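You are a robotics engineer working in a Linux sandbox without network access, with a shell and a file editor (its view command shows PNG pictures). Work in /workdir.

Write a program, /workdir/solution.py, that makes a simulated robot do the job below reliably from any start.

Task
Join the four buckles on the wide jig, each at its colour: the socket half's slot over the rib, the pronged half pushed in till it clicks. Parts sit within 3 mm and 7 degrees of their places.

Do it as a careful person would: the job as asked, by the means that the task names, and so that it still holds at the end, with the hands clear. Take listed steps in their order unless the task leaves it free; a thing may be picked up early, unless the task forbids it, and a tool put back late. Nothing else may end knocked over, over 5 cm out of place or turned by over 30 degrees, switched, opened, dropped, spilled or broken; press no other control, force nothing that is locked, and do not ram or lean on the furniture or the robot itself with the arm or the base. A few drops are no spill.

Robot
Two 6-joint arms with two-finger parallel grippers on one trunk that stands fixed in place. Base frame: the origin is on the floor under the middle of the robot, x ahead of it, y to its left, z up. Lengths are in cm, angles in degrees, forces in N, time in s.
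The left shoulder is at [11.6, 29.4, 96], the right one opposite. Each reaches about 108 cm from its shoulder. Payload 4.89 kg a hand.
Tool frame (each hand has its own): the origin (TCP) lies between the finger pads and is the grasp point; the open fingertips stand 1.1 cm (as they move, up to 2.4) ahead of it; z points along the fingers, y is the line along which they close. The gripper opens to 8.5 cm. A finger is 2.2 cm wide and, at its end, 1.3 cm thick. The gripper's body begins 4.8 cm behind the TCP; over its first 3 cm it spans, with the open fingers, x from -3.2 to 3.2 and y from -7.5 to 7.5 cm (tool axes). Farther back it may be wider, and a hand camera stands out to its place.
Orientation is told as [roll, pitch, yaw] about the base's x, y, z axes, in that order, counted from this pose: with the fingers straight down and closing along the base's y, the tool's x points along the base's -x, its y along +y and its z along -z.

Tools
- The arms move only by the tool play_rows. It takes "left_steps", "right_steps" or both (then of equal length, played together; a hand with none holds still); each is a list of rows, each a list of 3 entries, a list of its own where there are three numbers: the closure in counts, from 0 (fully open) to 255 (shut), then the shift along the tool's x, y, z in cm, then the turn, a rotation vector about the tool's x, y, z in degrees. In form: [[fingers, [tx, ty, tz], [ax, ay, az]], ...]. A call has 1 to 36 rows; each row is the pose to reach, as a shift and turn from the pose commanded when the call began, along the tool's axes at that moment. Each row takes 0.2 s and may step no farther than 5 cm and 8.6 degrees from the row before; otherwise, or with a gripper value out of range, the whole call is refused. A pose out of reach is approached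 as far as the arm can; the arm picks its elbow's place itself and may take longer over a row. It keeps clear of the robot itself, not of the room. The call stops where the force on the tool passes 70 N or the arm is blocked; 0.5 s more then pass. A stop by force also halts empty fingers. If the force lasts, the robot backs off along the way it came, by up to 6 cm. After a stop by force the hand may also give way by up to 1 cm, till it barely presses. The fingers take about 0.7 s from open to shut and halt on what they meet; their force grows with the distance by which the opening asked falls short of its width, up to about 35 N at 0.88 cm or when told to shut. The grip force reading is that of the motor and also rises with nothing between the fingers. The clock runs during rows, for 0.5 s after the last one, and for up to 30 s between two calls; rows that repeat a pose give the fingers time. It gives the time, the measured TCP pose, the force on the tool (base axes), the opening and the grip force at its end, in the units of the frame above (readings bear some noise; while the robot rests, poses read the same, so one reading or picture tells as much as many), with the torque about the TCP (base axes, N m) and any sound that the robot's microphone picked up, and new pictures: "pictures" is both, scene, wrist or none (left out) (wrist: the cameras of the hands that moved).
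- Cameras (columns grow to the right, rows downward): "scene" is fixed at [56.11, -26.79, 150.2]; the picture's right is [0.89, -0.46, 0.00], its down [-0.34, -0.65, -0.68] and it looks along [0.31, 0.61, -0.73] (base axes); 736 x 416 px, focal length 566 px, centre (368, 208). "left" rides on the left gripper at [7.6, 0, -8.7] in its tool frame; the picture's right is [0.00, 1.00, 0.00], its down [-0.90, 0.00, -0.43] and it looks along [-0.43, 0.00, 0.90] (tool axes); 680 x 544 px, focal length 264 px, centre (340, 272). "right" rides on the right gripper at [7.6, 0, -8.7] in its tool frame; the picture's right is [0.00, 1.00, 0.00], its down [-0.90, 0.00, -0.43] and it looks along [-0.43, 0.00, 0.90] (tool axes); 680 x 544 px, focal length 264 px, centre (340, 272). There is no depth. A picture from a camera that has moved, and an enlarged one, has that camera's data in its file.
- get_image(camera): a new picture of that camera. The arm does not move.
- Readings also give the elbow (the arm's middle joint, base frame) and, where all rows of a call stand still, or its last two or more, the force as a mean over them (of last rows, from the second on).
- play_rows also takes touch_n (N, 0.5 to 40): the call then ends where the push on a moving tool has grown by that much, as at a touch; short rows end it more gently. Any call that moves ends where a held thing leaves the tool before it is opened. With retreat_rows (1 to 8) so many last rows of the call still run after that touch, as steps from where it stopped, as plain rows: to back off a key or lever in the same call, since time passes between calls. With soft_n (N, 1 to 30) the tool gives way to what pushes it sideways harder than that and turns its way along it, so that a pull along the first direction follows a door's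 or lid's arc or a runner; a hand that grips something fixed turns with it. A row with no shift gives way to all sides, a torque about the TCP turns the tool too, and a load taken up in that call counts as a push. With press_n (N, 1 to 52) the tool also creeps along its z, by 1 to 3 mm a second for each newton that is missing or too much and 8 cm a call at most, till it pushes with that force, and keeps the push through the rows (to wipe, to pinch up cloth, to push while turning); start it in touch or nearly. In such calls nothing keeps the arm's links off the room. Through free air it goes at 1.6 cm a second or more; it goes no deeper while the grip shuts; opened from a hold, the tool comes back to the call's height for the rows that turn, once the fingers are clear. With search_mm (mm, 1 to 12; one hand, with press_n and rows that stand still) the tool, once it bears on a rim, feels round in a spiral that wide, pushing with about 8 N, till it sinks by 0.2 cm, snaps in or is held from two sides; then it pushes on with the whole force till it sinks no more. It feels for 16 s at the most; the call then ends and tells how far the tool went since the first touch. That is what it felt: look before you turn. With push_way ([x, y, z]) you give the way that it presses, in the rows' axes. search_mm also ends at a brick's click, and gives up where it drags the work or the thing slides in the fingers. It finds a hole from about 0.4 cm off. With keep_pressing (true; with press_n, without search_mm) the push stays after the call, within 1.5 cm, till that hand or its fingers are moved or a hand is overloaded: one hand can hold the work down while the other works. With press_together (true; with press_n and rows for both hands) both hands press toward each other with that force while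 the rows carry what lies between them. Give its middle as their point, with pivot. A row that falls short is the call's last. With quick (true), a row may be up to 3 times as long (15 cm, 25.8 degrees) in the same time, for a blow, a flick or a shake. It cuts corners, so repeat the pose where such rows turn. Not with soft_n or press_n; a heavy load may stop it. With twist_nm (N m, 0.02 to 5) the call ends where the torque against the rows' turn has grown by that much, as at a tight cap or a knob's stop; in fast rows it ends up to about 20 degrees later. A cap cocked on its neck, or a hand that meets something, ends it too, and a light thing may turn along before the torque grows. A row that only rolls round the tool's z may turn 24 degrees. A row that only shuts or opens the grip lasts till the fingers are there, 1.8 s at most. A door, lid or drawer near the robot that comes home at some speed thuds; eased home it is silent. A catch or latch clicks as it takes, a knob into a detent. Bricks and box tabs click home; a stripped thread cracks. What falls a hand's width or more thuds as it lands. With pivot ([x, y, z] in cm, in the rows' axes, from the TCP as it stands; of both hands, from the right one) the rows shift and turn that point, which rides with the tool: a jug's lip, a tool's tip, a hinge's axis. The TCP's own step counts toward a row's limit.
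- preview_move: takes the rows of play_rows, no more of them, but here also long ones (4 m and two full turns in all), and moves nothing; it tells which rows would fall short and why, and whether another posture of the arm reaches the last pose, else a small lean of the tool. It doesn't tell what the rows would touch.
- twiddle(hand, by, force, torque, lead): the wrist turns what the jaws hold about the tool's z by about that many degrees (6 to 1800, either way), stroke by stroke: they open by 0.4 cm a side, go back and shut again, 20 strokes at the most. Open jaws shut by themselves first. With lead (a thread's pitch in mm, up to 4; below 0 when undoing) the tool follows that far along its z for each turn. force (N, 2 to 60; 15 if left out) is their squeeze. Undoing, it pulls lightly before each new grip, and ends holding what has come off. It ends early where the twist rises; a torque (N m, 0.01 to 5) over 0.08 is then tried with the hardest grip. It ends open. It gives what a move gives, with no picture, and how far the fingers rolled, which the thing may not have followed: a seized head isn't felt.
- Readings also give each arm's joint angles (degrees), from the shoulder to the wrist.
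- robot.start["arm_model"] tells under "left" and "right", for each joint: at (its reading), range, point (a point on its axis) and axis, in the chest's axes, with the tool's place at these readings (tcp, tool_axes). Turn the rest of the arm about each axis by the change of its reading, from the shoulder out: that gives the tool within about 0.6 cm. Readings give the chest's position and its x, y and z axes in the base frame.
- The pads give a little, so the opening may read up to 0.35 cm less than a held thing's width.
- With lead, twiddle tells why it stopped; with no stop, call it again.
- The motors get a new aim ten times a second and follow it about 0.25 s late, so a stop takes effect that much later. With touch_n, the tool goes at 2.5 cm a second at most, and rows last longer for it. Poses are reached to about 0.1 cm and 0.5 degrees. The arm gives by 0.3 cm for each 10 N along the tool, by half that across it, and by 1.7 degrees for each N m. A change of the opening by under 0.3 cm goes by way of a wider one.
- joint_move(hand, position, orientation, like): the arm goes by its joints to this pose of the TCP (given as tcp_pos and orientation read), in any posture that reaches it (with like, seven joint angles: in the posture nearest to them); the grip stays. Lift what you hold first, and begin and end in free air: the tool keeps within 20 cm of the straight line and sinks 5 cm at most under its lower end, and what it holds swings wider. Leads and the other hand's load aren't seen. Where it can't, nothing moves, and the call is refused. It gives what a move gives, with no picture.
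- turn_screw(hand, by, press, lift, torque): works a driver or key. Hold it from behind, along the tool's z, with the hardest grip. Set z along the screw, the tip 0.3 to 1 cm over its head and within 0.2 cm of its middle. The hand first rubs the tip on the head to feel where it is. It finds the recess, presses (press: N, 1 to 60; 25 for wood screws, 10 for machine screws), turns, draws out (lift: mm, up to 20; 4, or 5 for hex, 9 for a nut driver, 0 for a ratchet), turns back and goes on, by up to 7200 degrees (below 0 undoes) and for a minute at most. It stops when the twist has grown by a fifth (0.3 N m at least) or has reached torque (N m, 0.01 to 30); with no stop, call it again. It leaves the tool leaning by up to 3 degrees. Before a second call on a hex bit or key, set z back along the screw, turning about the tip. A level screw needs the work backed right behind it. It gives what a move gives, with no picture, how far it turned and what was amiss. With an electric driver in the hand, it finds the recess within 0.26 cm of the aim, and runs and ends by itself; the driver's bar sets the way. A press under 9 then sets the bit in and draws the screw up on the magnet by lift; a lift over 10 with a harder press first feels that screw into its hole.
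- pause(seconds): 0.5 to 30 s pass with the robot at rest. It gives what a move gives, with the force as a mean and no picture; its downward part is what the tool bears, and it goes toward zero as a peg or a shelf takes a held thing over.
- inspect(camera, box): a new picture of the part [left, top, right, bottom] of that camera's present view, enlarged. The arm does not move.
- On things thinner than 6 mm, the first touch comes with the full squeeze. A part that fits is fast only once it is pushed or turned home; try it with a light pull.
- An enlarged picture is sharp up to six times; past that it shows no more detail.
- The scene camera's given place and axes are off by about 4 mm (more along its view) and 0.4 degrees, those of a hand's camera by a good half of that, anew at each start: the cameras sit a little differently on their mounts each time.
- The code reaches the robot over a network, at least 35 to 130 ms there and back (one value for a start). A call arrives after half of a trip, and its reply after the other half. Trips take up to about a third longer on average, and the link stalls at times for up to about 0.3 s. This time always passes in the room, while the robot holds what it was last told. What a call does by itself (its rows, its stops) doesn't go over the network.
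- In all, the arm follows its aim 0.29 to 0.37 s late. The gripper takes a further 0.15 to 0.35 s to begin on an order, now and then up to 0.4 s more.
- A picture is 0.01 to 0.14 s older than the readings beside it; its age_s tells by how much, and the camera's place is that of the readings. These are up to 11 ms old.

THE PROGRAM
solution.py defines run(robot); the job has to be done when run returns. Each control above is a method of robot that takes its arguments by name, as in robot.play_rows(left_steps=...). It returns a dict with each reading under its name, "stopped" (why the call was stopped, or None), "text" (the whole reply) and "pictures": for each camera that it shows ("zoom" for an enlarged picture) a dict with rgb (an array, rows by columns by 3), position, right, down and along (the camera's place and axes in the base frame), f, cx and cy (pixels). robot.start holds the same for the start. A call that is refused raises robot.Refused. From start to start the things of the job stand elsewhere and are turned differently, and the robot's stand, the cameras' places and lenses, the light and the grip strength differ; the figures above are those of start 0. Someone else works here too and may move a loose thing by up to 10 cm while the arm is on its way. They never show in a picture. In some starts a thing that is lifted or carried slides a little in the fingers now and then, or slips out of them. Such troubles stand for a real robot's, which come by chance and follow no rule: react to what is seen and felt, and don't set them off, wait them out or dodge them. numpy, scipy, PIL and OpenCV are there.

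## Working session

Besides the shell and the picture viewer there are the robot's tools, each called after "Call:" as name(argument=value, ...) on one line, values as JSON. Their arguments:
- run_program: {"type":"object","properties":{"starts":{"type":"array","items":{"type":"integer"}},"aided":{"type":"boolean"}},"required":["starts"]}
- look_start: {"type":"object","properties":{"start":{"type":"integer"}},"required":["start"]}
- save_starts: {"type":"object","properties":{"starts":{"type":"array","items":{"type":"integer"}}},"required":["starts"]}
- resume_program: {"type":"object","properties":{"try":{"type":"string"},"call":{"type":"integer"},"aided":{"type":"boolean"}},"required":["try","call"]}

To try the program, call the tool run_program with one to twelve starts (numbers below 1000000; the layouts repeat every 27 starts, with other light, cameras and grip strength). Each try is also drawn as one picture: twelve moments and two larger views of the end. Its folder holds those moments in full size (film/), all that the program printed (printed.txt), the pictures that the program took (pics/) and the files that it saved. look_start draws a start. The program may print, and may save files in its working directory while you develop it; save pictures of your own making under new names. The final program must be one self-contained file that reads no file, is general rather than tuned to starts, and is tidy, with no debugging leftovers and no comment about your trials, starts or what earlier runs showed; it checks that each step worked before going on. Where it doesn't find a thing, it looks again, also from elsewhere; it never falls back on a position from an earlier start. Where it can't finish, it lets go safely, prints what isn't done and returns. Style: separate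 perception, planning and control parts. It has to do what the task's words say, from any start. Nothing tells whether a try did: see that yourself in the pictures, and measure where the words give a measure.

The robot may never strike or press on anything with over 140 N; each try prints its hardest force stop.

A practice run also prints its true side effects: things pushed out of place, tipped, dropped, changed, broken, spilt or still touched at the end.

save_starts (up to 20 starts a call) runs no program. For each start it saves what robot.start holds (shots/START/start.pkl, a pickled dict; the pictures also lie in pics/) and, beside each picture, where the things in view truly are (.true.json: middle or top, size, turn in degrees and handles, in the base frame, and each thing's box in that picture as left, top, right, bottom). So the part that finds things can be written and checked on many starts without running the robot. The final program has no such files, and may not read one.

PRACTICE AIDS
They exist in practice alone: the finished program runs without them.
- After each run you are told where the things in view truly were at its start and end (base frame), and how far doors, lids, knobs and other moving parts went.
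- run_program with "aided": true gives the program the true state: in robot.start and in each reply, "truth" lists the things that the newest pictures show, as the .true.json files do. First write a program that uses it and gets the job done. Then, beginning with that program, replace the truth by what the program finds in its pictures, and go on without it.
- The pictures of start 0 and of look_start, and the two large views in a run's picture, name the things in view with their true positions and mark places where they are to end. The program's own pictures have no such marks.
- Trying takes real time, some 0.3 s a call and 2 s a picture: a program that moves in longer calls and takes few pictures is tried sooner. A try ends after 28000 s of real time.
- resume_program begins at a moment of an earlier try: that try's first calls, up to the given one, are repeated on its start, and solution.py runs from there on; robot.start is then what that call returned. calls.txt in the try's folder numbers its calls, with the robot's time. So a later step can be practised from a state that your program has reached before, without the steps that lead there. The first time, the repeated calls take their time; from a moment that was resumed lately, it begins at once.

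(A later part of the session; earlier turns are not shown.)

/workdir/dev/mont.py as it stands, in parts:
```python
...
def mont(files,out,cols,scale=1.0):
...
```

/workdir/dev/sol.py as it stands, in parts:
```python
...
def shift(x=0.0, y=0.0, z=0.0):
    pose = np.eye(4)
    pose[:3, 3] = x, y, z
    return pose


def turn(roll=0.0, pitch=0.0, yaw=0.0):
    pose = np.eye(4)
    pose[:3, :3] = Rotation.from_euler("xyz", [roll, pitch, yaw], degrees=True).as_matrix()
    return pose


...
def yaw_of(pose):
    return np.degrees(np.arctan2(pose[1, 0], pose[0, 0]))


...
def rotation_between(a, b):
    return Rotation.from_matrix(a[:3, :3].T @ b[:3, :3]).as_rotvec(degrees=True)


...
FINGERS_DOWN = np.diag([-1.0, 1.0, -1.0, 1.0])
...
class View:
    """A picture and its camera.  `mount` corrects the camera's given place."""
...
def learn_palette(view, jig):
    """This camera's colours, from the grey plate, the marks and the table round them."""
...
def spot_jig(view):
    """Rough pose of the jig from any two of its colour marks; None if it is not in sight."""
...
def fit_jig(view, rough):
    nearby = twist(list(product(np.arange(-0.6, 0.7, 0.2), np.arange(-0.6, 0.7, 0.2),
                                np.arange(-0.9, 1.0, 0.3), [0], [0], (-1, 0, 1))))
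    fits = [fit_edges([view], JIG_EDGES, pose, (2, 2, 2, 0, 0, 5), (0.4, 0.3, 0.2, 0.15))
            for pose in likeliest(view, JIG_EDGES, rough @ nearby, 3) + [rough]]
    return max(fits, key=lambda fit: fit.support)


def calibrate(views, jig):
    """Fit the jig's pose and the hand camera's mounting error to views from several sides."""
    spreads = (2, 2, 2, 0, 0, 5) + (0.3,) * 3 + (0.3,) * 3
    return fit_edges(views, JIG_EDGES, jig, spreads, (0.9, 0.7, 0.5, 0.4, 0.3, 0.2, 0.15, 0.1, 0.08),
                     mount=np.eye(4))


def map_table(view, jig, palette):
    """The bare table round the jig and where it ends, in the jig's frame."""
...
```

```bash
cd /workdir; cat src/b_perception.py
```

```text
# ======================================================================================
# Perception
# ======================================================================================

WRIST_PICTURE = (680, 544)
PALM_SLOPE = 0.68
Palette = namedtuple("Palette", "white green orange_hue")
PLAIN_PALETTE = Palette(np.ones(3), 0.09, 0.18)
Fit = namedtuple("Fit", "pose support seen")
Table = namedtuple("Table", "front back right left bare")
TABLE_GRID = np.stack(np.meshgrid(np.arange(-45, 20, 0.5), np.arange(-50, 50, 0.5), [0.0],
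                                  indexing="ij"), axis=-1)[:, :, 0]


class View:
    """A picture and its camera.  `mount` corrects the camera's given place."""

    def __init__(self, picture, tool=None, opening=None, mount=None):
        self.image = picture["rgb"].astype(np.float32)
        self.size = np.array(self.image.shape[1::-1])
        self.focal = picture["f"]
        self.centre = np.array([picture["cx"], picture["cy"]]) - 0.5
        axes = np.column_stack([picture["right"], picture["down"], picture["along"]])
        self.given = shift(*picture["position"])
        self.given[:3, :3] = Rotation.from_matrix(axes).as_matrix()
        self.tool, self.opening = tool, opening
        self.remount(np.eye(4) if mount is None else mount)

    def remount(self, mount):
        self.camera = self.given @ mount
        self.eye = self.camera[:3, 3]
        self.clear = np.ones(self.image.shape[:2], np.float32)
        if self.tool is not None:
            self._hide_gripper()

    def _hide_gripper(self):
        half, tip = self.opening / 2, fingertip(self.opening)
        boxes = [((-1.2, 1.2), (half - 0.05, half + 0.75), (tip - 4.0, tip + 0.1)),
                 ((-1.2, 1.2), (half, half + FINGER_THICKNESS), (tip - 4.0, tip - 0.7)),
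                 ((-1.5, 1.5), (half - 0.1, half + 3.2), (-4.8, tip - 3.4)),
                 ((-1.5, 1.7), (half, 7.5), (-5.5, tip - 4.1))]
        for box, sign in product(boxes, (-1, 1)):
            corners = np.array(list(product(*box))) * [1, sign, 1]
            pixels = self.project(place(self.tool, corners)).round().astype(np.int32)
            cv2.fillConvexPoly(self.clear, cv2.convexHull(pixels), 0)
        self.clear[max(0, int(self.centre[1] + PALM_SLOPE * self.focal)):] = 0

    def project(self, points, camera=None):
        camera = self.camera if camera is None else camera
        local = (points - camera[:3, 3]) @ camera[:3, :3]
        return self.centre + self.focal * local[..., :2] / np.maximum(local[..., 2:], 0.1)

    def ray(self, pixel):
        return self.camera[:3, :3] @ np.append((pixel - self.centre) / self.focal, 1)

    def onto_level(self, points, height):
        """Where the lines of sight through these points cross a level plane."""
        rays = points - self.eye
        return self.eye + rays * (height - self.eye[2]) / rays[..., 2:]

    def pixels_per_cm(self, point):
        return self.focal / np.linalg.norm(point - self.eye)


def sample(image, pixels):
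    """An image's values at these pixels; zero outside it."""
    grid = pixels.reshape(len(pixels), -1, 2).astype(np.float32)
    values = cv2.remap(image, grid[..., 0], grid[..., 1], cv2.INTER_LINEAR)
    return values.reshape(pixels.shape[:-1] + image.shape[2:])


# ---- colours -------------------------------------------------------------------------


def chroma(rgb):
    """Green, warm and blue tint, the hue from red (0) to yellow (1), and brightness."""
    total = rgb.sum(axis=-1) + 10
    r, g, b = np.moveaxis(rgb, -1, 0) / total
    hue = (g - b) / np.maximum(r - np.minimum(g, b), 0.05)
    return g - (r + b) / 2, r - g, b - (r + g) / 2, hue, total / 3


def colour_maps(view, palette):
    """How much each pixel looks like the table, a neutral surface or one of the colours."""
    smooth = cv2.GaussianBlur(view.image, (0, 0), 0.7) / palette.white.astype(np.float32)
    green, warm, blue, hue, brightness = chroma(smooth)
    table = ramp(green, 0.3 * palette.green, 0.6 * palette.green) * ramp(blue, 0.1, 0.06)
    warmth, blueness = ramp(warm, 0.1, 0.2), ramp(blue, 0.08, 0.16)
    orange = ramp(hue, palette.orange_hue - 0.05, palette.orange_hue + 0.05)
    maps = {"table": table, "red": warmth * (1 - orange), "orange": warmth * orange,
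            "blue": blueness, "brightness": brightness,
            "neutral": (1 - table) * ramp(warm, 0.12, 0.07) * ramp(blue, 0.1, 0.06)}
    return {name: values.astype(np.float32) for name, values in maps.items()}


def patch(extent, z, columns, rows, inset):
    x0, x1, y0, y1 = extent
    return raised(list(product(np.linspace(x0 + inset, x1 - inset, columns),
                               np.linspace(y0 + inset, y1 - inset, rows))), z)


MARK_POINTS = {colour: patch(mark_extent(colour), MARK_TOP, 2, 5, 0.45) for colour in LANE}
PLATE_POINTS = patch((PLATE[0], -1.0) + PLATE[2:], PLATE_TOP, 5, 11, 1.0)
AROUND_PLATE = sample_edges(sides(rectangle(-13.5, 5.0, -17.0, 17.0), 0.0), 2.0).points


def learn_palette(view, jig):
    """This camera's colours, from the grey plate, the marks and the table round them."""
    def colour_at(points):
        pixels = view.project(place(jig, points))
        seen = sample(view.clear, pixels) > 0.9
        return np.median(sample(view.image, pixels[seen] if seen.any() else pixels), axis=0)

    white = colour_at(PLATE_POINTS)
    white = white / white.mean()
    hues = [chroma(colour_at(MARK_POINTS[colour]) / white)[3] for colour in ("red", "orange")]
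    return Palette(white, chroma(colour_at(AROUND_PLATE) / white)[0], float(np.mean(hues)))


# ---- fitting known edges -------------------------------------------------------------


def edge_pixels(view, edges, poses):
    """Pixels of edge points and the edges' normals in the picture."""
    pixels = view.project(place(poses, edges.points))
    along = view.project(place(poses, edges.points + 0.02 * edges.tangents)) - pixels
    along /= np.linalg.norm(along, axis=-1, keepdims=True) + 1e-9
    return pixels, np.stack([-along[..., 1], along[..., 0]], axis=-1)


def nearest_edges(view, pixels, normals, reach):
    """Offset of the best colour step along each normal, and whether there is one."""
    span = np.ceil(reach) + 5
    offsets = np.arange(-span, span + 0.25, 0.5)
    across = np.arange(-3, 4)[:, None, None] * normals[:, None, None, ::-1] * [1, -1]
    grid = pixels[:, None, None] + across + offsets[:, None] * normals[:, None, None]
    profiles = sample(view.image, grid).mean(axis=1)
    slope = np.linalg.norm(gaussian_filter1d(profiles, 1.6, axis=1, order=1), axis=2)
    peaks = np.zeros(slope.shape, bool)
    peaks[:, 1:-1] = (slope[:, 1:-1] >= slope[:, :-2]) & (slope[:, 1:-1] > slope[:, 2:])
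    peaks &= (np.abs(offsets) <= reach) & (slope > max(0.5, 2.5 * np.percentile(slope, 30)))
    best = (peaks * np.sqrt(slope) * np.exp(-0.5 * (offsets / reach) ** 2)).argmax(axis=1)
    best = best.clip(1, len(offsets) - 2)
    rows = np.arange(len(pixels))
    before, top, after = (slope[rows, best + step] for step in (-1, 0, 1))
    between = 0.25 * (before - after) / np.minimum(before - 2 * top + after, -1e-6)
    return offsets[best] + between.clip(-0.5, 0.5), peaks[rows, best]


def match_edges(view, edges, pose, reach_cm, body=None):
    """Edge points in sight, which of them were found, where, and their normals."""
    pixels, normals = edge_pixels(view, edges, pose)
    reach = max(1.2, reach_cm * view.pixels_per_cm(place(pose, edges.points.mean(axis=0))))
    visible = (sample(view.clear, pixels) > 0.99) & np.all(
        (pixels > reach + 4) & (pixels < view.size - reach - 5), axis=1)
    if body is not None:
        rays = place(inverse(pose), view.eye) - edges.points
        at_top = edges.points + rays * (THICKNESS - edges.points[:, 2:]) / rays[:, 2:]
        visible &= ~((edges.points[:, 2] < THICKNESS - 0.01) & inside(body, at_top, 0.05))
    offsets, found = nearest_edges(view, pixels, normals, reach)
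    return visible, visible & found, pixels + offsets[:, None] * normals, normals


def robust_step(residuals, spreads, drift, scale):
    """Minimise pixel residuals near zero, weighing outliers down; `spreads` is the prior."""
    free = np.flatnonzero(spreads)
    at_rest = residuals(np.zeros(len(spreads)))
    jacobian = np.column_stack([(residuals(1e-3 * np.eye(len(spreads))[k]) - at_rest) / 1e-3
                                for k in free])
    prior = (scale / spreads[free]) ** 2
    step = np.zeros(len(free))
    for _ in range(5):
        weights = 1 / (1 + ((at_rest + jacobian @ step) / scale) ** 2)
        normal = jacobian.T @ (jacobian * weights[:, None]) + np.diag(prior)
        step = -np.linalg.solve(normal, jacobian.T @ (weights * at_rest) + prior * drift[free])
    full = np.zeros(len(spreads))
    full[free] = step
    return full


def fit_edges(views, edges, pose, spreads, reaches, body=None, mount=None):
    """Refine a pose; with `mount`, the camera's mounting too (six more `spreads`)."""
    spreads = np.asarray(spreads, float)
    pivot = edges.points.mean(axis=0)
    drift = np.zeros(len(spreads))
    for reach in reaches:
        matches = [match_edges(view, edges, pose, reach, body) for view in views]

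        def residuals(step):
            points = place(pose @ twist(step[:6], pivot)[0], edges.points)
            nudge = np.eye(4) if mount is None else twist(step[6:])[0]
            return np.concatenate([
                ((view.project(points[found], view.camera @ nudge) - pixels[found])
                 * normals[found]).sum(axis=1)
                for view, (_, found, pixels, normals) in zip(views, matches)])

        resolution = np.mean([view.pixels_per_cm(place(pose, pivot)) for view in views])
        step = robust_step(residuals, spreads, drift, max(0.4, reach * resolution / 4))
        drift += step
        pose = pose @ twist(step[:6], pivot)[0]
        if mount is not None:
            mount = mount @ twist(step[6:])[0]
            for view in views:
                view.remount(mount)
    matches = [match_edges(view, edges, pose, 0.035, body) for view in views]
    visible, found = (sum(match[k].sum() for match in matches) for k in (0, 1))
    fit = Fit(pose, found / max(visible, 1), visible / (len(views) * len(edges.points)))
    return fit if mount is None else (fit, mount)


def likeliest(view, edges, poses, count):
    """The poses, unlike each other, whose edges lie best on the picture's edges."""
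    resolution = view.pixels_per_cm(poses[0][:3, 3])
    smooth = cv2.GaussianBlur(np.sqrt(view.image), (0, 0), max(1.0, 0.05 * resolution))
    dy, dx = np.gradient(smooth, axis=(0, 1))
    tensor = np.dstack([(dx * dx).sum(2), 2 * (dx * dy).sum(2), (dy * dy).sum(2)])
    tensor *= view.clear[..., None]
    sparse = Edges(edges.points[::2], edges.tangents[::2])
    pixels, normals = edge_pixels(view, sparse, poses)
    nx, ny = normals[..., 0], normals[..., 1]
    energy = (sample(tensor, pixels) * np.stack([nx * nx, nx * ny, ny * ny], axis=-1)).sum(axis=-1)
    scores = (np.maximum(energy, 0) ** 0.2).mean(axis=1)
    chosen = []
    while len(chosen) < count and scores.max() > 0:
        best = scores.argmax()
        chosen.append(poses[best])
        apart = np.linalg.norm(pixels - pixels[best], axis=2).mean(axis=1)
        scores[apart < 0.12 * resolution] = 0
    return chosen


# ---- the jig and the table -----------------------------------------------------------

JIG_EDGES = jig_edges()


def spot_jig(view):
    """Rough pose of the jig from any two of its colour marks; None if it is not in sight."""
    maps = colour_maps(view, PLAIN_PALETTE)
    rays = {}
    for colour in ("red", "blue", "orange"):
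        blobs = (maps[colour] * view.clear > 0.5).astype(np.uint8)
        _, _, stats, centres = cv2.connectedComponentsWithStats(blobs)
        rays[colour] = [view.ray(centre) for centre, area in zip(centres[1:], stats[1:, 4])
                        if 8 <= area <= 2500 and view.ray(centre)[2] < -0.1]
    poses = []
    for left, right in combinations(rays, 2):
        for a, b in product(rays[left], rays[right]):
            a, b = a / -a[2], b / -b[2]
            depth = (LANE[left] - LANE[right]) / max(np.linalg.norm(a - b), 1e-6)
            mark = view.eye + depth * a
            if 50 < mark[2] < 100:
                yaw = np.degrees(np.arctan2(*(a - b)[1::-1])) - 90
                poses.append(shift(*mark) @ turn(yaw=yaw) @ shift(-1.9, -LANE[left], -MARK_TOP))
    if not poses:
        return None
    poses = np.array(poses)

    def share(name, points):
        return sample(maps[name] * view.clear, view.project(place(poses, points))).mean(axis=1)

    marks = sum(share(colour, MARK_POINTS[colour]) for colour in rays) / len(rays)
    scores = marks * share("neutral", PLATE_POINTS) * share("table", AROUND_PLATE)
    return poses[scores.argmax()] if scores.max() > 0.22 else None


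def fit_jig(view, rough):
    nearby = twist(list(product(np.arange(-0.6, 0.7, 0.2), np.arange(-0.6, 0.7, 0.2),
                                np.arange(-0.9, 1.0, 0.3), [0], [0], (-1, 0, 1))))
    fits = [fit_edges([view], JIG_EDGES, pose, (2, 2, 2, 0, 0, 5), (0.4, 0.3, 0.2, 0.15))
            for pose in likeliest(view, JIG_EDGES, rough @ nearby, 3) + [rough]]
    return max(fits, key=lambda fit: fit.support)


def calibrate(views, jig):
    """Fit the jig's pose and the hand camera's mounting error to views from several sides."""
    spreads = (2, 2, 2, 0, 0, 5) + (0.3,) * 3 + (0.3,) * 3
    return fit_edges(views, JIG_EDGES, jig, spreads, (0.9, 0.7, 0.5, 0.4, 0.3, 0.2, 0.15, 0.1, 0.08),
                     mount=np.eye(4))


def map_table(view, jig, palette):
    """The bare table round the jig and where it ends, in the jig's frame."""
    pixels = view.project(place(jig, TABLE_GRID))
    bare = sample(colour_maps(view, palette)["table"] * view.clear, pixels) > 0.5
    solid = cv2.morphologyEx(bare.astype(np.uint8), cv2.MORPH_OPEN, np.ones((3, 3), np.uint8))
    _, labels, stats, _ = cv2.connectedComponentsWithStats(solid)
    solid = labels == 1 + stats[1:, 4].argmax()
    x, y = TABLE_GRID[:, 0, 0], TABLE_GRID[0, :, 1]
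    rows = [y[row] for row in solid[(x > -30) & (x < -5)] if row.any()]
    columns = [x[column] for column in solid.T[np.abs(y) < 12] if column.any()]
    return Table(front=np.median([column[0] for column in columns]),
                 back=np.percentile([column[-1] for column in columns], 25),
                 right=np.median([row[0] for row in rows]),
                 left=np.median([row[-1] for row in rows]), bare=solid)


# ---- the buckle halves ---------------------------------------------------------------

PLAN_SCALE = 8
TEMPLATE_REACH = 5.5
FLAT = (1, 1, 0, 0, 0, 10)
FREE = (1, 1, 1, 15, 15, 15)
FINE_REACHES = (0.2, 0.15, 0.1, 0.07, 0.05)


def body_extent(half):
    return None if half.kind == "socket" else (half.back, 0.0) + half.extent[2:]


def plan_map(view, maps, colour, jig, extent):
    """How much each spot of `extent` looks like this colour, seen from above."""
    x0, x1, y0, y1 = extent
    grid = np.stack(np.meshgrid(np.arange(x0, x1, 1 / PLAN_SCALE), np.arange(y0, y1, 1 / PLAN_SCALE),
                                [THICKNESS / 2]), axis=-1)[:, :, 0]
    points = place(jig, grid)
    pixels = view.project(points)
    clear = sample(view.clear, pixels)
    on_plate = place(inverse(jig), view.onto_level(points, jig[2, 3] + MARK_TOP))
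    if colour == "black":
        likeness, brightness = sample(maps["neutral"], pixels), sample(maps["brightness"], pixels)
        plate = inside(PLATE, on_plate, 0.1) & (clear > 0.9)
        if plate.any():
            level = np.percentile(brightness[plate], 75)
            likeness[plate] *= ramp(brightness[plate], 0.7 * level, 0.5 * level)
    else:
        likeness = sample(maps[colour], pixels)
    return (likeness * clear * ~inside(mark_extent(colour), on_plate, 0.1)).astype(np.float32)


def silhouette(view, half, pose, jig, spot):
    """Template for a plan map round `spot`: plus on the half, minus in a band round it."""
    size = int(2 * TEMPLATE_REACH * PLAN_SCALE) + 1
    shape = np.zeros((size, size), np.uint8)
    to_jig = inverse(jig)
    for outline, bottom, top in half.solids:
        rings = []
        for z in (bottom, top):
            seen = view.onto_level(place(pose, raised(outline, z)), jig[2, 3] + THICKNESS / 2)
            cells = (place(to_jig, seen)[:, :2] - spot + TEMPLATE_REACH) * PLAN_SCALE
            rings.append(cells)
        for blend in np.linspace(0, 1, 6):
            cv2.fillPoly(shape, [(rings[0] + blend * (rings[1] - rings[0])).round().astype(np.int32)], 1)
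    shape = cv2.blur(shape.astype(np.float32), (2, 2), anchor=(0, 0))
    shape = cv2.blur(shape, (2, 2), anchor=(1, 1)) ** 2
    band = cv2.dilate(shape, cv2.getStructuringElement(cv2.MORPH_ELLIPSE, (11, 11))) - shape
    return (shape - band) / shape.sum()


def resting_pose(view, half, jig, spot, yaw, height):
    """Pose of a level half at this height whose middle is seen over `spot`."""
    seen = place(jig, np.append(spot, THICKNESS / 2))
    middle = view.onto_level(seen, jig[2, 3] + height + THICKNESS / 2)
    return shift(*middle) @ turn(yaw=yaw_of(jig) + yaw) @ shift(*-half.middle)


def match_silhouette(view, maps, half, jig, extent):
    """Best matches of a half's outline within `extent`, as (score, spot, yaw)."""
    reach = TEMPLATE_REACH
    wide = np.add(extent, [-reach, reach, -reach, reach])
    likeness = plan_map(view, maps, half.colour, jig, wide)
    window = (3 * PLAN_SCALE + 1,) * 2
    density = cv2.blur(likeness, window)
    margin = int(reach * PLAN_SCALE)
    core = (density[margin:-margin, margin:-margin] > 0.3).astype(np.uint8)
    _, _, stats, centres = cv2.connectedComponentsWithStats(core)
    matches = []
    for (left, top, width, height, _), centre in zip(stats[1:], centres[1:]):
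        if max(width, height) > 16 * PLAN_SCALE:
            continue
        left, top = max(0, left - PLAN_SCALE), max(0, top - PLAN_SCALE)
        crop = likeness[top:top + height + 2 * (margin + PLAN_SCALE),
                        left:left + width + 2 * (margin + PLAN_SCALE)]
        spot = centre / PLAN_SCALE + [extent[0], extent[2]]
        for yaw in range(0, 360, 8):
            pose = resting_pose(view, half, jig, spot, yaw, 0.0)
            scores = cv2.matchTemplate(crop, silhouette(view, half, pose, jig, spot), cv2.TM_CCORR)
            _, score, _, cell = cv2.minMaxLoc(scores)
            matches.append((score, np.add(cell, [left, top]) / PLAN_SCALE + [extent[0], extent[2]], yaw))
    distinct = []
    for match in sorted(matches, key=lambda match: -match[0]):
        if match[0] > 0.45 and len(distinct) < 4 and all(
                np.linalg.norm(match[1] - spot) > 2 or abs((match[2] - yaw + 180) % 360 - 180) > 30
                for _, spot, yaw in distinct):
            distinct.append(match)
    return distinct


def fit_level(view, half, jig, spot, yaw):
    """Fit a half that lies level on the table or on the plate."""
    height = PLATE_TOP if inside(PLATE, spot) else 0.0
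    pose = resting_pose(view, half, jig, spot, yaw, height)
    steps = np.arange(-0.3, 0.31, 0.1)
    nearby = twist(list(product(steps, steps, [0], [0], [0], range(-6, 7, 3))), half.middle)
    fits = [fit_edges([view], half.edges, start, FLAT, FINE_REACHES[1:], body_extent(half))
            for start in likeliest(view, half.edges, pose @ nearby, 2) or [pose]]
    return max(fits, key=lambda fit: fit.support)


def fit_leaning(view, half, jig, spot, yaw):
    """Fit a half that may lie aslant on something."""
    steps, leans = (-0.3, -0.15, 0, 0.15, 0.3), (-24, -12, 0, 12, 24)
    nearby = twist(list(product(steps, steps, [0], leans, leans, (-6, 0, 6))), half.middle)
    starts = [start for height in np.arange(0.4, 2.5, 0.5) for start in
              likeliest(view, half.edges, resting_pose(view, half, jig, spot, yaw, height) @ nearby, 2)]
    fits = [fit_edges([view], half.edges, start, FREE, (0.25,) + FINE_REACHES, body_extent(half))
            for start in starts]
    return max(fits, key=lambda fit: fit.support, default=Fit(None, 0.0, 0.0))


def find_half(view, maps, half, jig, extent):
    """The best sighting of a half within `extent`: (merit, fit, spot, yaw), or None."""
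    sightings = []
    matches = match_silhouette(view, maps, half, jig, extent)
    for score, spot, yaw in matches:
        if score > matches[0][0] - 0.2:
            fit = fit_level(view, half, jig, spot, yaw)
            sightings.append((score + fit.support, fit, spot, yaw))
    return max(sightings, key=lambda sighting: sighting[0], default=None)


def fit_held(view, half, expected, pivot):
    """Pose of a half between the fingers, which may have slid or swung about the pads."""
    to_tool = inverse(view.tool) @ expected
    steps = np.arange(-0.75, 0.8, 0.125)
    slips = twist(list(product(steps, [0], steps, [0], range(-20, 21, 5), [0])), pivot)
    starts = [expected] + likeliest(view, half.edges, view.tool @ slips @ to_tool, 4)
    fits = [fit_edges([view], half.edges, start, (0.5, 0.5, 0.5, 4, 4, 4), FINE_REACHES,
                      body_extent(half)) for start in starts]
    return max(fits, key=lambda fit: fit.support)
```

```bash
cd /workdir; cat dev/base.py; cat dev/e5.py; cat dev/t1.py; cat dev/mont.py
```

```text
import numpy as np, cv2, pickle, json, time
from scipy.spatial.transform import Rotation as Rot
R0=np.diag([-1.,1.,-1.])
def rot(o): return Rot.from_euler('xyz',o,degrees=True).as_matrix()@R0
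def euler(R): return Rot.from_matrix(R@R0.T).as_euler('xyz',degrees=True)
def tool(yaw,tilt): return rot([0,-tilt,yaw])
def ik(hand,p,R):
    s=1 if hand=='left' else -1
    B=np.array([6,42*s,96.]); W=p-24.2*R[:,2]-B
    h=np.arctan2(W[1],W[0])+s*np.arcsin(13.4/np.hypot(W[0],W[1]))
    u=np.array([np.cos(h),np.sin(h),0]); a=np.array([-u[1],u[0],0])
    n=-np.cross(a,R[:,2]); n/=np.linalg.norm(n)
    P=W-10*n; d=np.hypot(P@u,P[2])
    q7=np.degrees(np.arctan2(n@R[:,1],-n@R[:,0]))
    w1=B+P+s*12.7*a
    return d,q7,w1
class Arm:
    def __init__(s,robot,hand):
        s.r=robot; s.h=hand; s.take(robot.start); s.g=0
    def take(s,r):
        s.last=r; s.p=np.array(r[s.h+'_tcp_pos']); s.R=rot(r[s.h+'_orientation'])
    def rows(s,way,step=4.0,turn=7.0):
        out=[]; p,R=s.p,s.R
        for (q,Q,g) in way:
            rv=Rot.from_matrix(R.T@Q).as_rotvec()
            n=max(1,int(np.ceil(max(np.linalg.norm(q-p)/step,np.degrees(np.linalg.norm(rv))/turn))))
            for k in range(1,n+1):
                pk=p+(q-p)*k/n; Rk=R@Rot.from_rotvec(rv*k/n).as_matrix()
                out.append([int(g),list(map(float,s.R.T@(pk-s.p))),list(map(float,Rot.from_matrix(s.R.T@Rk).as_rotvec(degrees=True)))])
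            p,R=q,Q
        return out
    def go(s,p=None,R=None,g=None,step=4.0,turn=7.0,hold=0,**kw):
        p=s.p if p is None else np.array(p,float); R=s.R if R is None else R; g=s.g if g is None else g
        d,q7,w1=ik(s.h,p,R)
        if d>81.3 or abs(q7)>172 or (s.h=='left' and w1[1]>53): print('SKIP',p,euler(R),d,q7,w1); return None
        rows=s.rows([(p,R,g)]+[(p,R,g)]*hold,step,turn)
        kw.setdefault('pictures','none')
        r=s.r.play_rows(**{s.h+'_steps':rows},**kw)
        s.take(r); s.g=g; s.aim=p
        if r['stopped']: print('STOP',r['stopped'])
        return r
    def show(s,tag=''):
        r=s.last;h=s.h
        print(tag,'t',r['time'],'pos',r[h+'_tcp_pos'],'aim',np.round(s.aim,2),'ori',r[h+'_orientation'],'F',r[h+'_ft_force'],'M',r[h+'_moment'],'op',r[h+'_opening'],'gf',r[h+'_grip_force'],'stop',r['stopped'],{k:v for k,v in r.items() if 'sound' in k})
SAVED={}
def keep(name,pic,**kw):
    SAVED[name]=dict(pic,**kw)
    pickle.dump(SAVED,open('saved.pkl','wb'))
    cv2.imwrite(name+'.png',pic['rgb'][...,::-1])
def proj(pic,P):
    d=np.asarray(P,float)-pic['position']; z=d@pic['along']
    return np.stack([pic['cx']+pic['f']*(d@pic['right'])/z, pic['cy']+pic['f']*(d@pic['down'])/z],-1)
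def handcam(p,R,f=263.7):
    return dict(position=p+R@[7.6,0,-8.7],right=R@[0,1,0],down=R@[-.9024,0,-.431],along=R@[-.431,0,.9024],f=f,cx=340,cy=272)
def zoom(a,name,T,rad,**kw):
    c=handcam(a.p,a.R); u=proj(c,T); r=rad*c['f']/((np.array(T)-c['position'])@c['along'])
    r=min(max(r,46),270); w=r*1.25
    x=np.clip(u[0],w,680-w); y=np.clip(u[1],r,544-r)
    res=a.r.inspect(camera=a.h,box=[int(x-w),int(y-r),int(x+w),int(y+r)])
    keep(name,res['pictures']['zoom'],tcp=a.last[a.h+'_tcp_pos'],ori=a.last[a.h+'_orientation'],op=a.last[a.h+'_opening'],**kw)
    return res['pictures']['zoom']
def shot(a,name,**kw):
    res=a.r.get_image(camera=a.h)
    keep(name,res['pictures'][a.h],tcp=a.last[a.h+'_tcp_pos'],ori=a.last[a.h+'_orientation'],op=a.last[a.h+'_opening'],**kw)
def Rz(a): return Rot.from_euler('z',a,degrees=True).as_matrix()
def run(robot):
    a=Arm(robot,'right'); a.g=255
    JR=Rz(-45)
    known=set(robot.start)
    def rep(tag):
        a.show(tag); print([l for l in a.last['text'].split('\n') if not l.startswith(('left','right','chest','time'))],set(a.last)-known)
    print(a.p)
    for k in range(9):
        a.go(a.p+JR@[.15,0,0],hold=2); rep(f'push{k}')
        if np.linalg.norm(a.last['right_ft_force'])>20: break
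    for k in range(9):
        a.go(a.p+JR@[-.15,0,0],hold=2); rep(f'pull{k}')
        if np.array(a.last['right_ft_force'])@JR[:,0]>12: break
    zoom(a,'pulled',a.p+JR@[3,0,-1.5],5.5)
import pickle,json,sys,time
from sol import *
for i in range(27):
    s=pickle.load(open(f'../shots/{i}/start.pkl','rb'))
    T={}
    for c in ['scene','left','right']:
        for t in json.load(open(f'../shots/{i}/pics/000_{c}.true.json'))['things']: T[t['name']]=t
    b=T['lock parts board']; tab=shift(*b['centre'][:2],0)@turn(yaw=b['yaw']+90)@shift(-77.8,21.2,0)
    out=[]
    for c in ['scene','left','right']:
        v=View(s['pictures'][c]) if c=='scene' else View(s['pictures'][c],shift(*s[c+'_tcp_pos'])@turn(*s[c+'_orientation'])@FINGERS_DOWN,s[c+'_opening'])
        j=spot_jig(v)
        out.append('-' if j is None else f"{c} {(inverse(tab)@j)[:3,3].round(1)} {yaw_of(inverse(tab)@j):.1f}")
    print(i,*out,sep=' | ')
import sys, cv2, numpy as np
def mont(files,out,cols,scale=1.0):
    ims=[cv2.imread(f) if isinstance(f,str) else f for f in files]
    ims=[cv2.resize(i,None,fx=scale,fy=scale,interpolation=cv2.INTER_AREA if scale<1 else cv2.INTER_CUBIC) for i in ims]
    h=max(i.shape[0] for i in ims); w=max(i.shape[1] for i in ims)
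    rows=(len(ims)+cols-1)//cols
    M=np.zeros((rows*h,cols*w,3),np.uint8)
    for k,i in enumerate(ims):
        r,c=divmod(k,cols); M[r*h:r*h+i.shape[0],c*w:c*w+i.shape[1]]=i
    cv2.imwrite(out,M)
if __name__=='__main__':
    mont(sys.argv[4:],sys.argv[1],int(sys.argv[2]),float(sys.argv[3]))
```

View /workdir/start0/pics/000_scene.png

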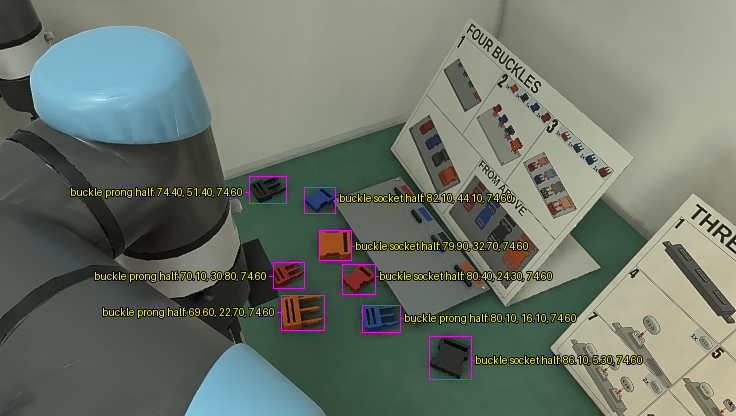

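```bash
cd /workdir; ls runs/006_start14 runs/007_start14 runs/005_start8; python3 - <<'E'
import json
t=json.load(open('shots/0/pics/000_scene.true.json'))
print(t.keys())
for x in t['things']: print(x)
E
cat dev/e3.py; cat dev/e4.py
```

```text
runs/005_start8:
calls.txt
film
film.png
jig0.png
jig1.png
jig2.png
jig3.png
jig4.png
jig5.png
jig6.png
p34_0.png
p34_1.png
p34_2.png
p34_3.png
p34_4.png
p39_0.png
p39_1.png
p39_2.png
p39_3.png
p39_4.png
p47_0.png
p47_1.png
p47_2.png
p47_3.png
p54_0.png
p54_1.png
p54_2.png
p54_3.png
p54_4.png
pics
printed.txt
rib0_0.png
rib0_1.png
rib1_0.png
rib1_1.png
rib2_0.png
rib2_1.png
rib3_0.png
rib3_1.png
ribside2.png
ribside3.png
s34_0.png
s34_1.png
s34_2.png
s34_3.png
s39_0.png
s39_1.png
s47_1.png
s47_2.png
s47_3.png
s54_0.png
s54_1.png
s54_2.png
s54_3.png
saved.pkl
solution.py

runs/006_start14:
calls.txt
film
film.png
grip120.png
grip180.png
grip255.png
grip60.png
jig0.png
jig1.png
jig2.png
jig3.png
p34_0.png
p34_1.png
p34_2.png
p34_3.png
p39_0.png
p39_1.png
p39_2.png
p39_3.png
p47_1.png
p47_2.png
p47_3.png
p54_0.png
p54_1.png
p54_2.png
p54_3.png
pics
printed.txt
rib0_0.png
rib0_1.png
rib0_2.png
rib1_0.png
rib1_1.png
rib1_2.png
rib2_0.png
rib2_1.png
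rib2_2.png
rib3_0.png
rib3_1.png
rib3_2.png
s34_0.png
s34_1.png
s34_2.png
s34_3.png
s39_0.png
s39_1.png
s39_2.png
s39_3.png
s47_0.png
s47_1.png
s47_2.png
s47_3.png
s54_0.png
s54_1.png
s54_2.png
s54_3.png
saved.pkl
solution.py

runs/007_start14:
arm.png
calls.txt
done.png
film
film.png
hover_p.png
hover_p_full.png
hover_s.png
hover_s_full.png
pics
placed_s.png
pre5.4-0.6.png
pre5.4-1.7.png
printed.txt
pushed.png
saved.pkl
scene.png
solution.py
dict_keys(['time_s', 'things'])
{'name': 'buckle socket half', 'centre': [80.4, 24.3, 74.6], 'size': [3.4, 1.2, 4.4], 'yaw': -75.0, 'tilt': 90, 'foot_top_z': [74.0, 75.2], 'box': [342, 264, 375, 294]}
{'name': 'buckle socket half', 'centre': [82.1, 44.1, 74.6], 'size': [3.9, 1.2, 4.7], 'yaw': -74.0, 'tilt': 90, 'foot_top_z': [74.0, 75.2], 'box': [304, 187, 335, 213]}
{'name': 'buckle socket half', 'centre': [86.1, 5.3, 74.6], 'size': [4.7, 1.2, 5.1], 'yaw': -53.0, 'tilt': 90, 'foot_top_z': [74.0, 75.2], 'box': [429, 336, 471, 379]}
{'name': 'buckle socket half', 'centre': [79.9, 32.7, 74.6], 'size': [5.4, 1.2, 5.4], 'yaw': -113.0, 'tilt': 90, 'foot_top_z': [74.0, 75.2], 'box': [319, 230, 351, 260]}
{'name': 'buckle prong half', 'centre': [70.1, 30.8, 74.6], 'size': [3.4, 1.2, 5.3], 'yaw': -87.0, 'tilt': 90, 'foot_top_z': [74.0, 75.2], 'box': [273, 262, 304, 288]}
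{'name': 'buckle prong half', 'centre': [80.1, 16.1, 74.6], 'size': [3.9, 1.2, 5.6], 'yaw': -108.0, 'tilt': 90, 'foot_top_z': [74.0, 75.2], 'box': [362, 305, 400, 332]}
{'name': 'buckle prong half', 'centre': [74.4, 51.4, 74.6], 'size': [4.7, 1.2, 6.0], 'yaw': -85.0, 'tilt': 90, 'foot_top_z': [74.0, 75.2], 'box': [249, 176, 286, 203]}
{'name': 'buckle prong half', 'centre': [69.6, 22.7, 74.6], 'size': [5.4, 1.2, 6.3], 'yaw': -106.0, 'tilt': 90, 'foot_top_z': [74.0, 75.2], 'box': [281, 295, 324, 330]}
{'name': 'large lock plunger', 'centre': [73.4, -13.7, 76.1], 'size': [3.1, 0.6, 2.4], 'yaw': -90.0, 'tilt': 0, 'foot_top_z': [74.9, 77.3]}
{'name': 'large lock plunger', 'centre': [73.4, -21.2, 76.1], 'size': [3.1, 0.6, 2.4], 'yaw': -90.0, 'tilt': 0, 'foot_top_z': [74.9, 77.3]}
{'name': 'large lock shell', 'centre': [82.4, -13.7, 76.4], 'size': [4.2, 1.3, 2.8], 'yaw': -90.0, 'tilt': 0, 'foot_top_z': [75.0, 77.8]}
{'name': 'lock parts board', 'centre': [77.8, -21.2, 75.6], 'size': [22.0, 12.8, 3.2], 'yaw': -90.0, 'tilt': 0, 'foot_top_z': [74.0, 77.1]}
def run(robot):
    a=Arm(robot,'right')
    b=Arm(robot,'left')
    a.go([62,-35,95])
    c45=np.sqrt(.5); T=lambda x,y,z: np.array([c45*(x+y),c45*(y-x),z])
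    parts=[t for t in robot.start['truth'] if 'buckle' in t['name']]
    for t in parts:
        c=np.array(t['centre']); nm=t['name'][7]+str(int(t['size'][0]*10)); y0=t['yaw']+90
        views=[(0,0,1,80),(50,10,8,79),(125,0,6,79),(180,0,5,79)]
        for k,(dy,tilt,back,z) in enumerate(views):
            yaw=min(y0+dy,145)
            R=tool(yaw,tilt)
            fw=np.array([np.cos(np.radians(yaw)),np.sin(np.radians(yaw)),0])
            p=c-fw*back-R@[7.6,0,-8.7]; p[2]=z
            if a.go(p,R,hold=1): zoom(a,f'{nm}_{k}',c,4.3,part=t)
        a.go(a.p+[0,0,4],tool(30,0))
    a.go(T(80,28,86),tool(-45,0))
    for k,y in enumerate([18.5,25.5,32,37.5]):
        if a.go(T(93,y,79),tool(-45,20),hold=1): zoom(a,f'rib{k}_0',T(95.5,y,75),3.2)
    for k,y in enumerate([37.5,32,25.5,18.5]):
        if a.go(T(96,y-3,79),tool(45,15),hold=1): zoom(a,f'rib{3-k}_1',T(95.5,y,75),3.2)
    for k,y in enumerate([18.5,25.5,32,37.5]):
        if a.go(T(93,y,79),tool(135,-25),hold=1): zoom(a,f'rib{k}_2',T(95.5,y,75),3.2)
    for k,(p,o) in enumerate([(T(88,28,88),(135,-20)),(T(88,28,92),(45,0)),(T(88,28,88),(-45,0)),(T(80,28,100),(-45,0))]):
        if a.go(p,tool(*o),hold=1): a.show(); print(a.last['right_joint angles'],ik('right',a.p,a.R)); shot(a,f'jig{k}')
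    a.go(T(90,28,80),tool(-45,15)); a.show()
    p=a.p.copy()
    for d in [(0.05,0,0),(0.05,0,0),(0.05,0,0),(-0.05,0,0),(-0.05,0,0),(-0.05,0,0),(0,0.05,0),(0,0.05,0),(0,-0.05,0),(0,-0.05,0),(0,0,.05),(0,0,-.05),(0,0,-.05),(0,0,0),(0,0,0)]:
        a.go(a.p+d); a.show()
    for g in (60,120,180,255):
        a.go(g=g,hold=3); a.show(); shot(a,f'grip{g}')
def Rz(a): return Rot.from_euler('z',a,degrees=True).as_matrix()
def counts(op): return int(np.clip(np.interp(op,[0,2.5,4.55,6.53,8.52],[255,180,120,60,0]),0,255))
def run(robot):
    a=Arm(robot,'right'); b=Arm(robot,'left')
    b.go([42,3,102]); b.show('left')
    a.go([62,-35,95])
    O=np.array([87.02,-48.25,74.]); JR=Rz(-45); O=O+JR@[-.055,0,0]
    J=lambda x,y,z: O+JR@[x,y,z]
    def fine(p,R):
        a.go(p,R)
        for k in range(2):
            if np.linalg.norm(a.p-p)>.06: a.go(p,R)
    a.go(J(-7,0,8),tool(-45,0))
    for op,tilt in((8.5,0),(6.5,0),(5.4,0),(3.4,0),(0.5,0),(4.5,20)):
        a.go(J(-7,0,4.2),tool(-45,tilt),g=counts(op),hold=3)
        a.go(J(-7,0,1.8),step=.06*1.2,touch_n=2); a.show(f'touch {op} {tilt}')
        r=robot.pause(seconds=.5); print(r['right_ft_force'],r['right_tcp_pos'])
        a.go(J(-7,0,4.2))
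    r=robot.inspect(camera='scene',box=[200,50,500,220]); keep('arm',r['pictures']['zoom'])
    r=robot.get_image(camera='scene'); keep('scene',r['pictures']['scene'])
    a.go(J(-12,0,8),tool(45,0)); 
    def grasp(c,yaw,x,W,tilt):
        R=tool(yaw+180,-tilt); tip=2.4-1.3*(W/8.5)**2
        corner=np.array([c[0],c[1],74.25])+Rz(yaw)@[x,0,0]
        p=corner-R@[-1.1,0,tip]
        a.go(p+[0,0,4],R,g=counts(W+1.3)); fine(p+[0,0,4],R); zoom(a,f'pre{W}{x}',corner,4.5)
        a.go(p+[0,0,.6],R); fine(p,R); a.show('at')
        a.go(g=255,hold=1); a.show('closed'); p0,R0_=a.p.copy(),a.R.copy()
        a.go(a.p+[0,0,3]); a.show('lifted')
        Rp=Rz(yaw); return R0_.T@(np.array([c[0],c[1],74.])-p0),R0_.T@Rp
    def at(held,pos):
        R=JR@held[1].T; return pos-R@held[0],R
    held=grasp([79.45,-36.3],-44.29,-.6,5.4,30)
    fine(*at(held,J(0,-11,2.6))); a.show('hover'); zoom(a,'hover_s',J(-2,-11,3.8),4.5); shot(a,'hover_s_full')
    a.go(*at(held,J(0,-11,.8)),step=.1,touch_n=6); a.show('down'); print(a.last['text'])
    a.go(g=counts(6.4),hold=3); a.show('open'); a.go(a.p+[0,0,4]); zoom(a,'placed_s',J(-2,-11,2),4.5)
    held=grasp([65.02,-31.85],-51.66,-1.7,5.4,30)
    fine(*at(held,J(-8.5,-11,2.))); a.show('hover'); zoom(a,'hover_p',J(-7,-11,3),5.5); shot(a,'hover_p_full')
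    a.go(*at(held,J(-8.5,-11,.95)),step=.08,touch_n=3); a.show('down')
    for x in np.arange(-8,-4.1,.3):
        a.go(a.p+JR@[x+8.5-(0 if x==-8 else x+8.2),0,0],step=.15); a.show(f'push {x:.1f} {(JR.T@(a.p+a.R@held[0]-O)).round(2)}')
        if 'click' in a.last['text']: print(a.last['text'],a.last.keys()); break
        if np.linalg.norm(a.last['right_ft_force'])>45: break
    zoom(a,'pushed',J(-4,-11,2),5.5)
    a.go(a.p+JR@[-.5,0,0],step=.08,touch_n=6); a.show('pull')
    a.go(g=counts(6.4),hold=3); a.show('open'); a.go(a.p+[0,0,4]); zoom(a,'done',J(-3,-11,2),5.5)
```

```bash
cd /workdir; cat src/*.py > dev/sol.py; cat > dev/t2.py <<'E'
import pickle,time
from sol import *
S=pickle.load(open('../runs/006_start14/saved.pkl','rb'))
def V(n,mount=None):
    p=S[n]; return View(p,shift(*p['tcp'])@turn(*p['ori'])@FINGERS_DOWN,p['op'],mount)
ims=[]
for n in ['jig0','jig1','jig2','jig3','grip60','grip120','grip180','grip255']:
    v=V(n); im=v.image.copy(); im[...,2]=np.where(v.clear<.5,np.minimum(255,im[...,2]+120),im[...,2])
    ims.append(im[...,::-1].astype(np.uint8))
from mont import mont
mont(ims,'m1.png',4,0.6)
v=V('jig3'); t=time.time(); j=spot_jig(v); print(j[:3,3],yaw_of(j),time.time()-t)
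t=time.time(); f=fit_jig(v,j); print(f.pose[:3,3],yaw_of(f.pose),f.support,f.seen,time.time()-t)
pal=learn_palette(v,f.pose); print(pal)
T=map_table(v,f.pose,pal); print(T[:4])
t=time.time(); c,m=calibrate([V(f'jig{k}') for k in range(4)],f.pose); print(c.pose[:3,3],yaw_of(c.pose),c.support,c.seen,m[:3,3],rotation_between(np.eye(4),m),time.time()-t)
E
cd dev; python3 t2.py
```

```text
[ 87.20130626 -48.29345912  74.37586282] -44.893559743378894 0.15793442726135254
[ 87.09900627 -48.20458671  74.52371727] -44.91929726074598 0.9346938775510204 0.9210526315789473 0.3119199275970459
Palette(white=array([1.011225 , 1.0362353, 0.9525396], dtype=float32), green=np.float32(0.06543514), orange_hue=0.17207762598991394)
(np.float64(-35.0), np.float64(-13.25), np.float64(-38.0), np.float64(30.0))
[ 86.96555191 -48.23753825  73.96191838] -45.23290428834855 0.9989451476793249 0.8909774436090225 [-0.24860815 -0.21967029  0.2926864 ] [0.18844725 0.17152317 0.31675316] 0.3107564449310303
```

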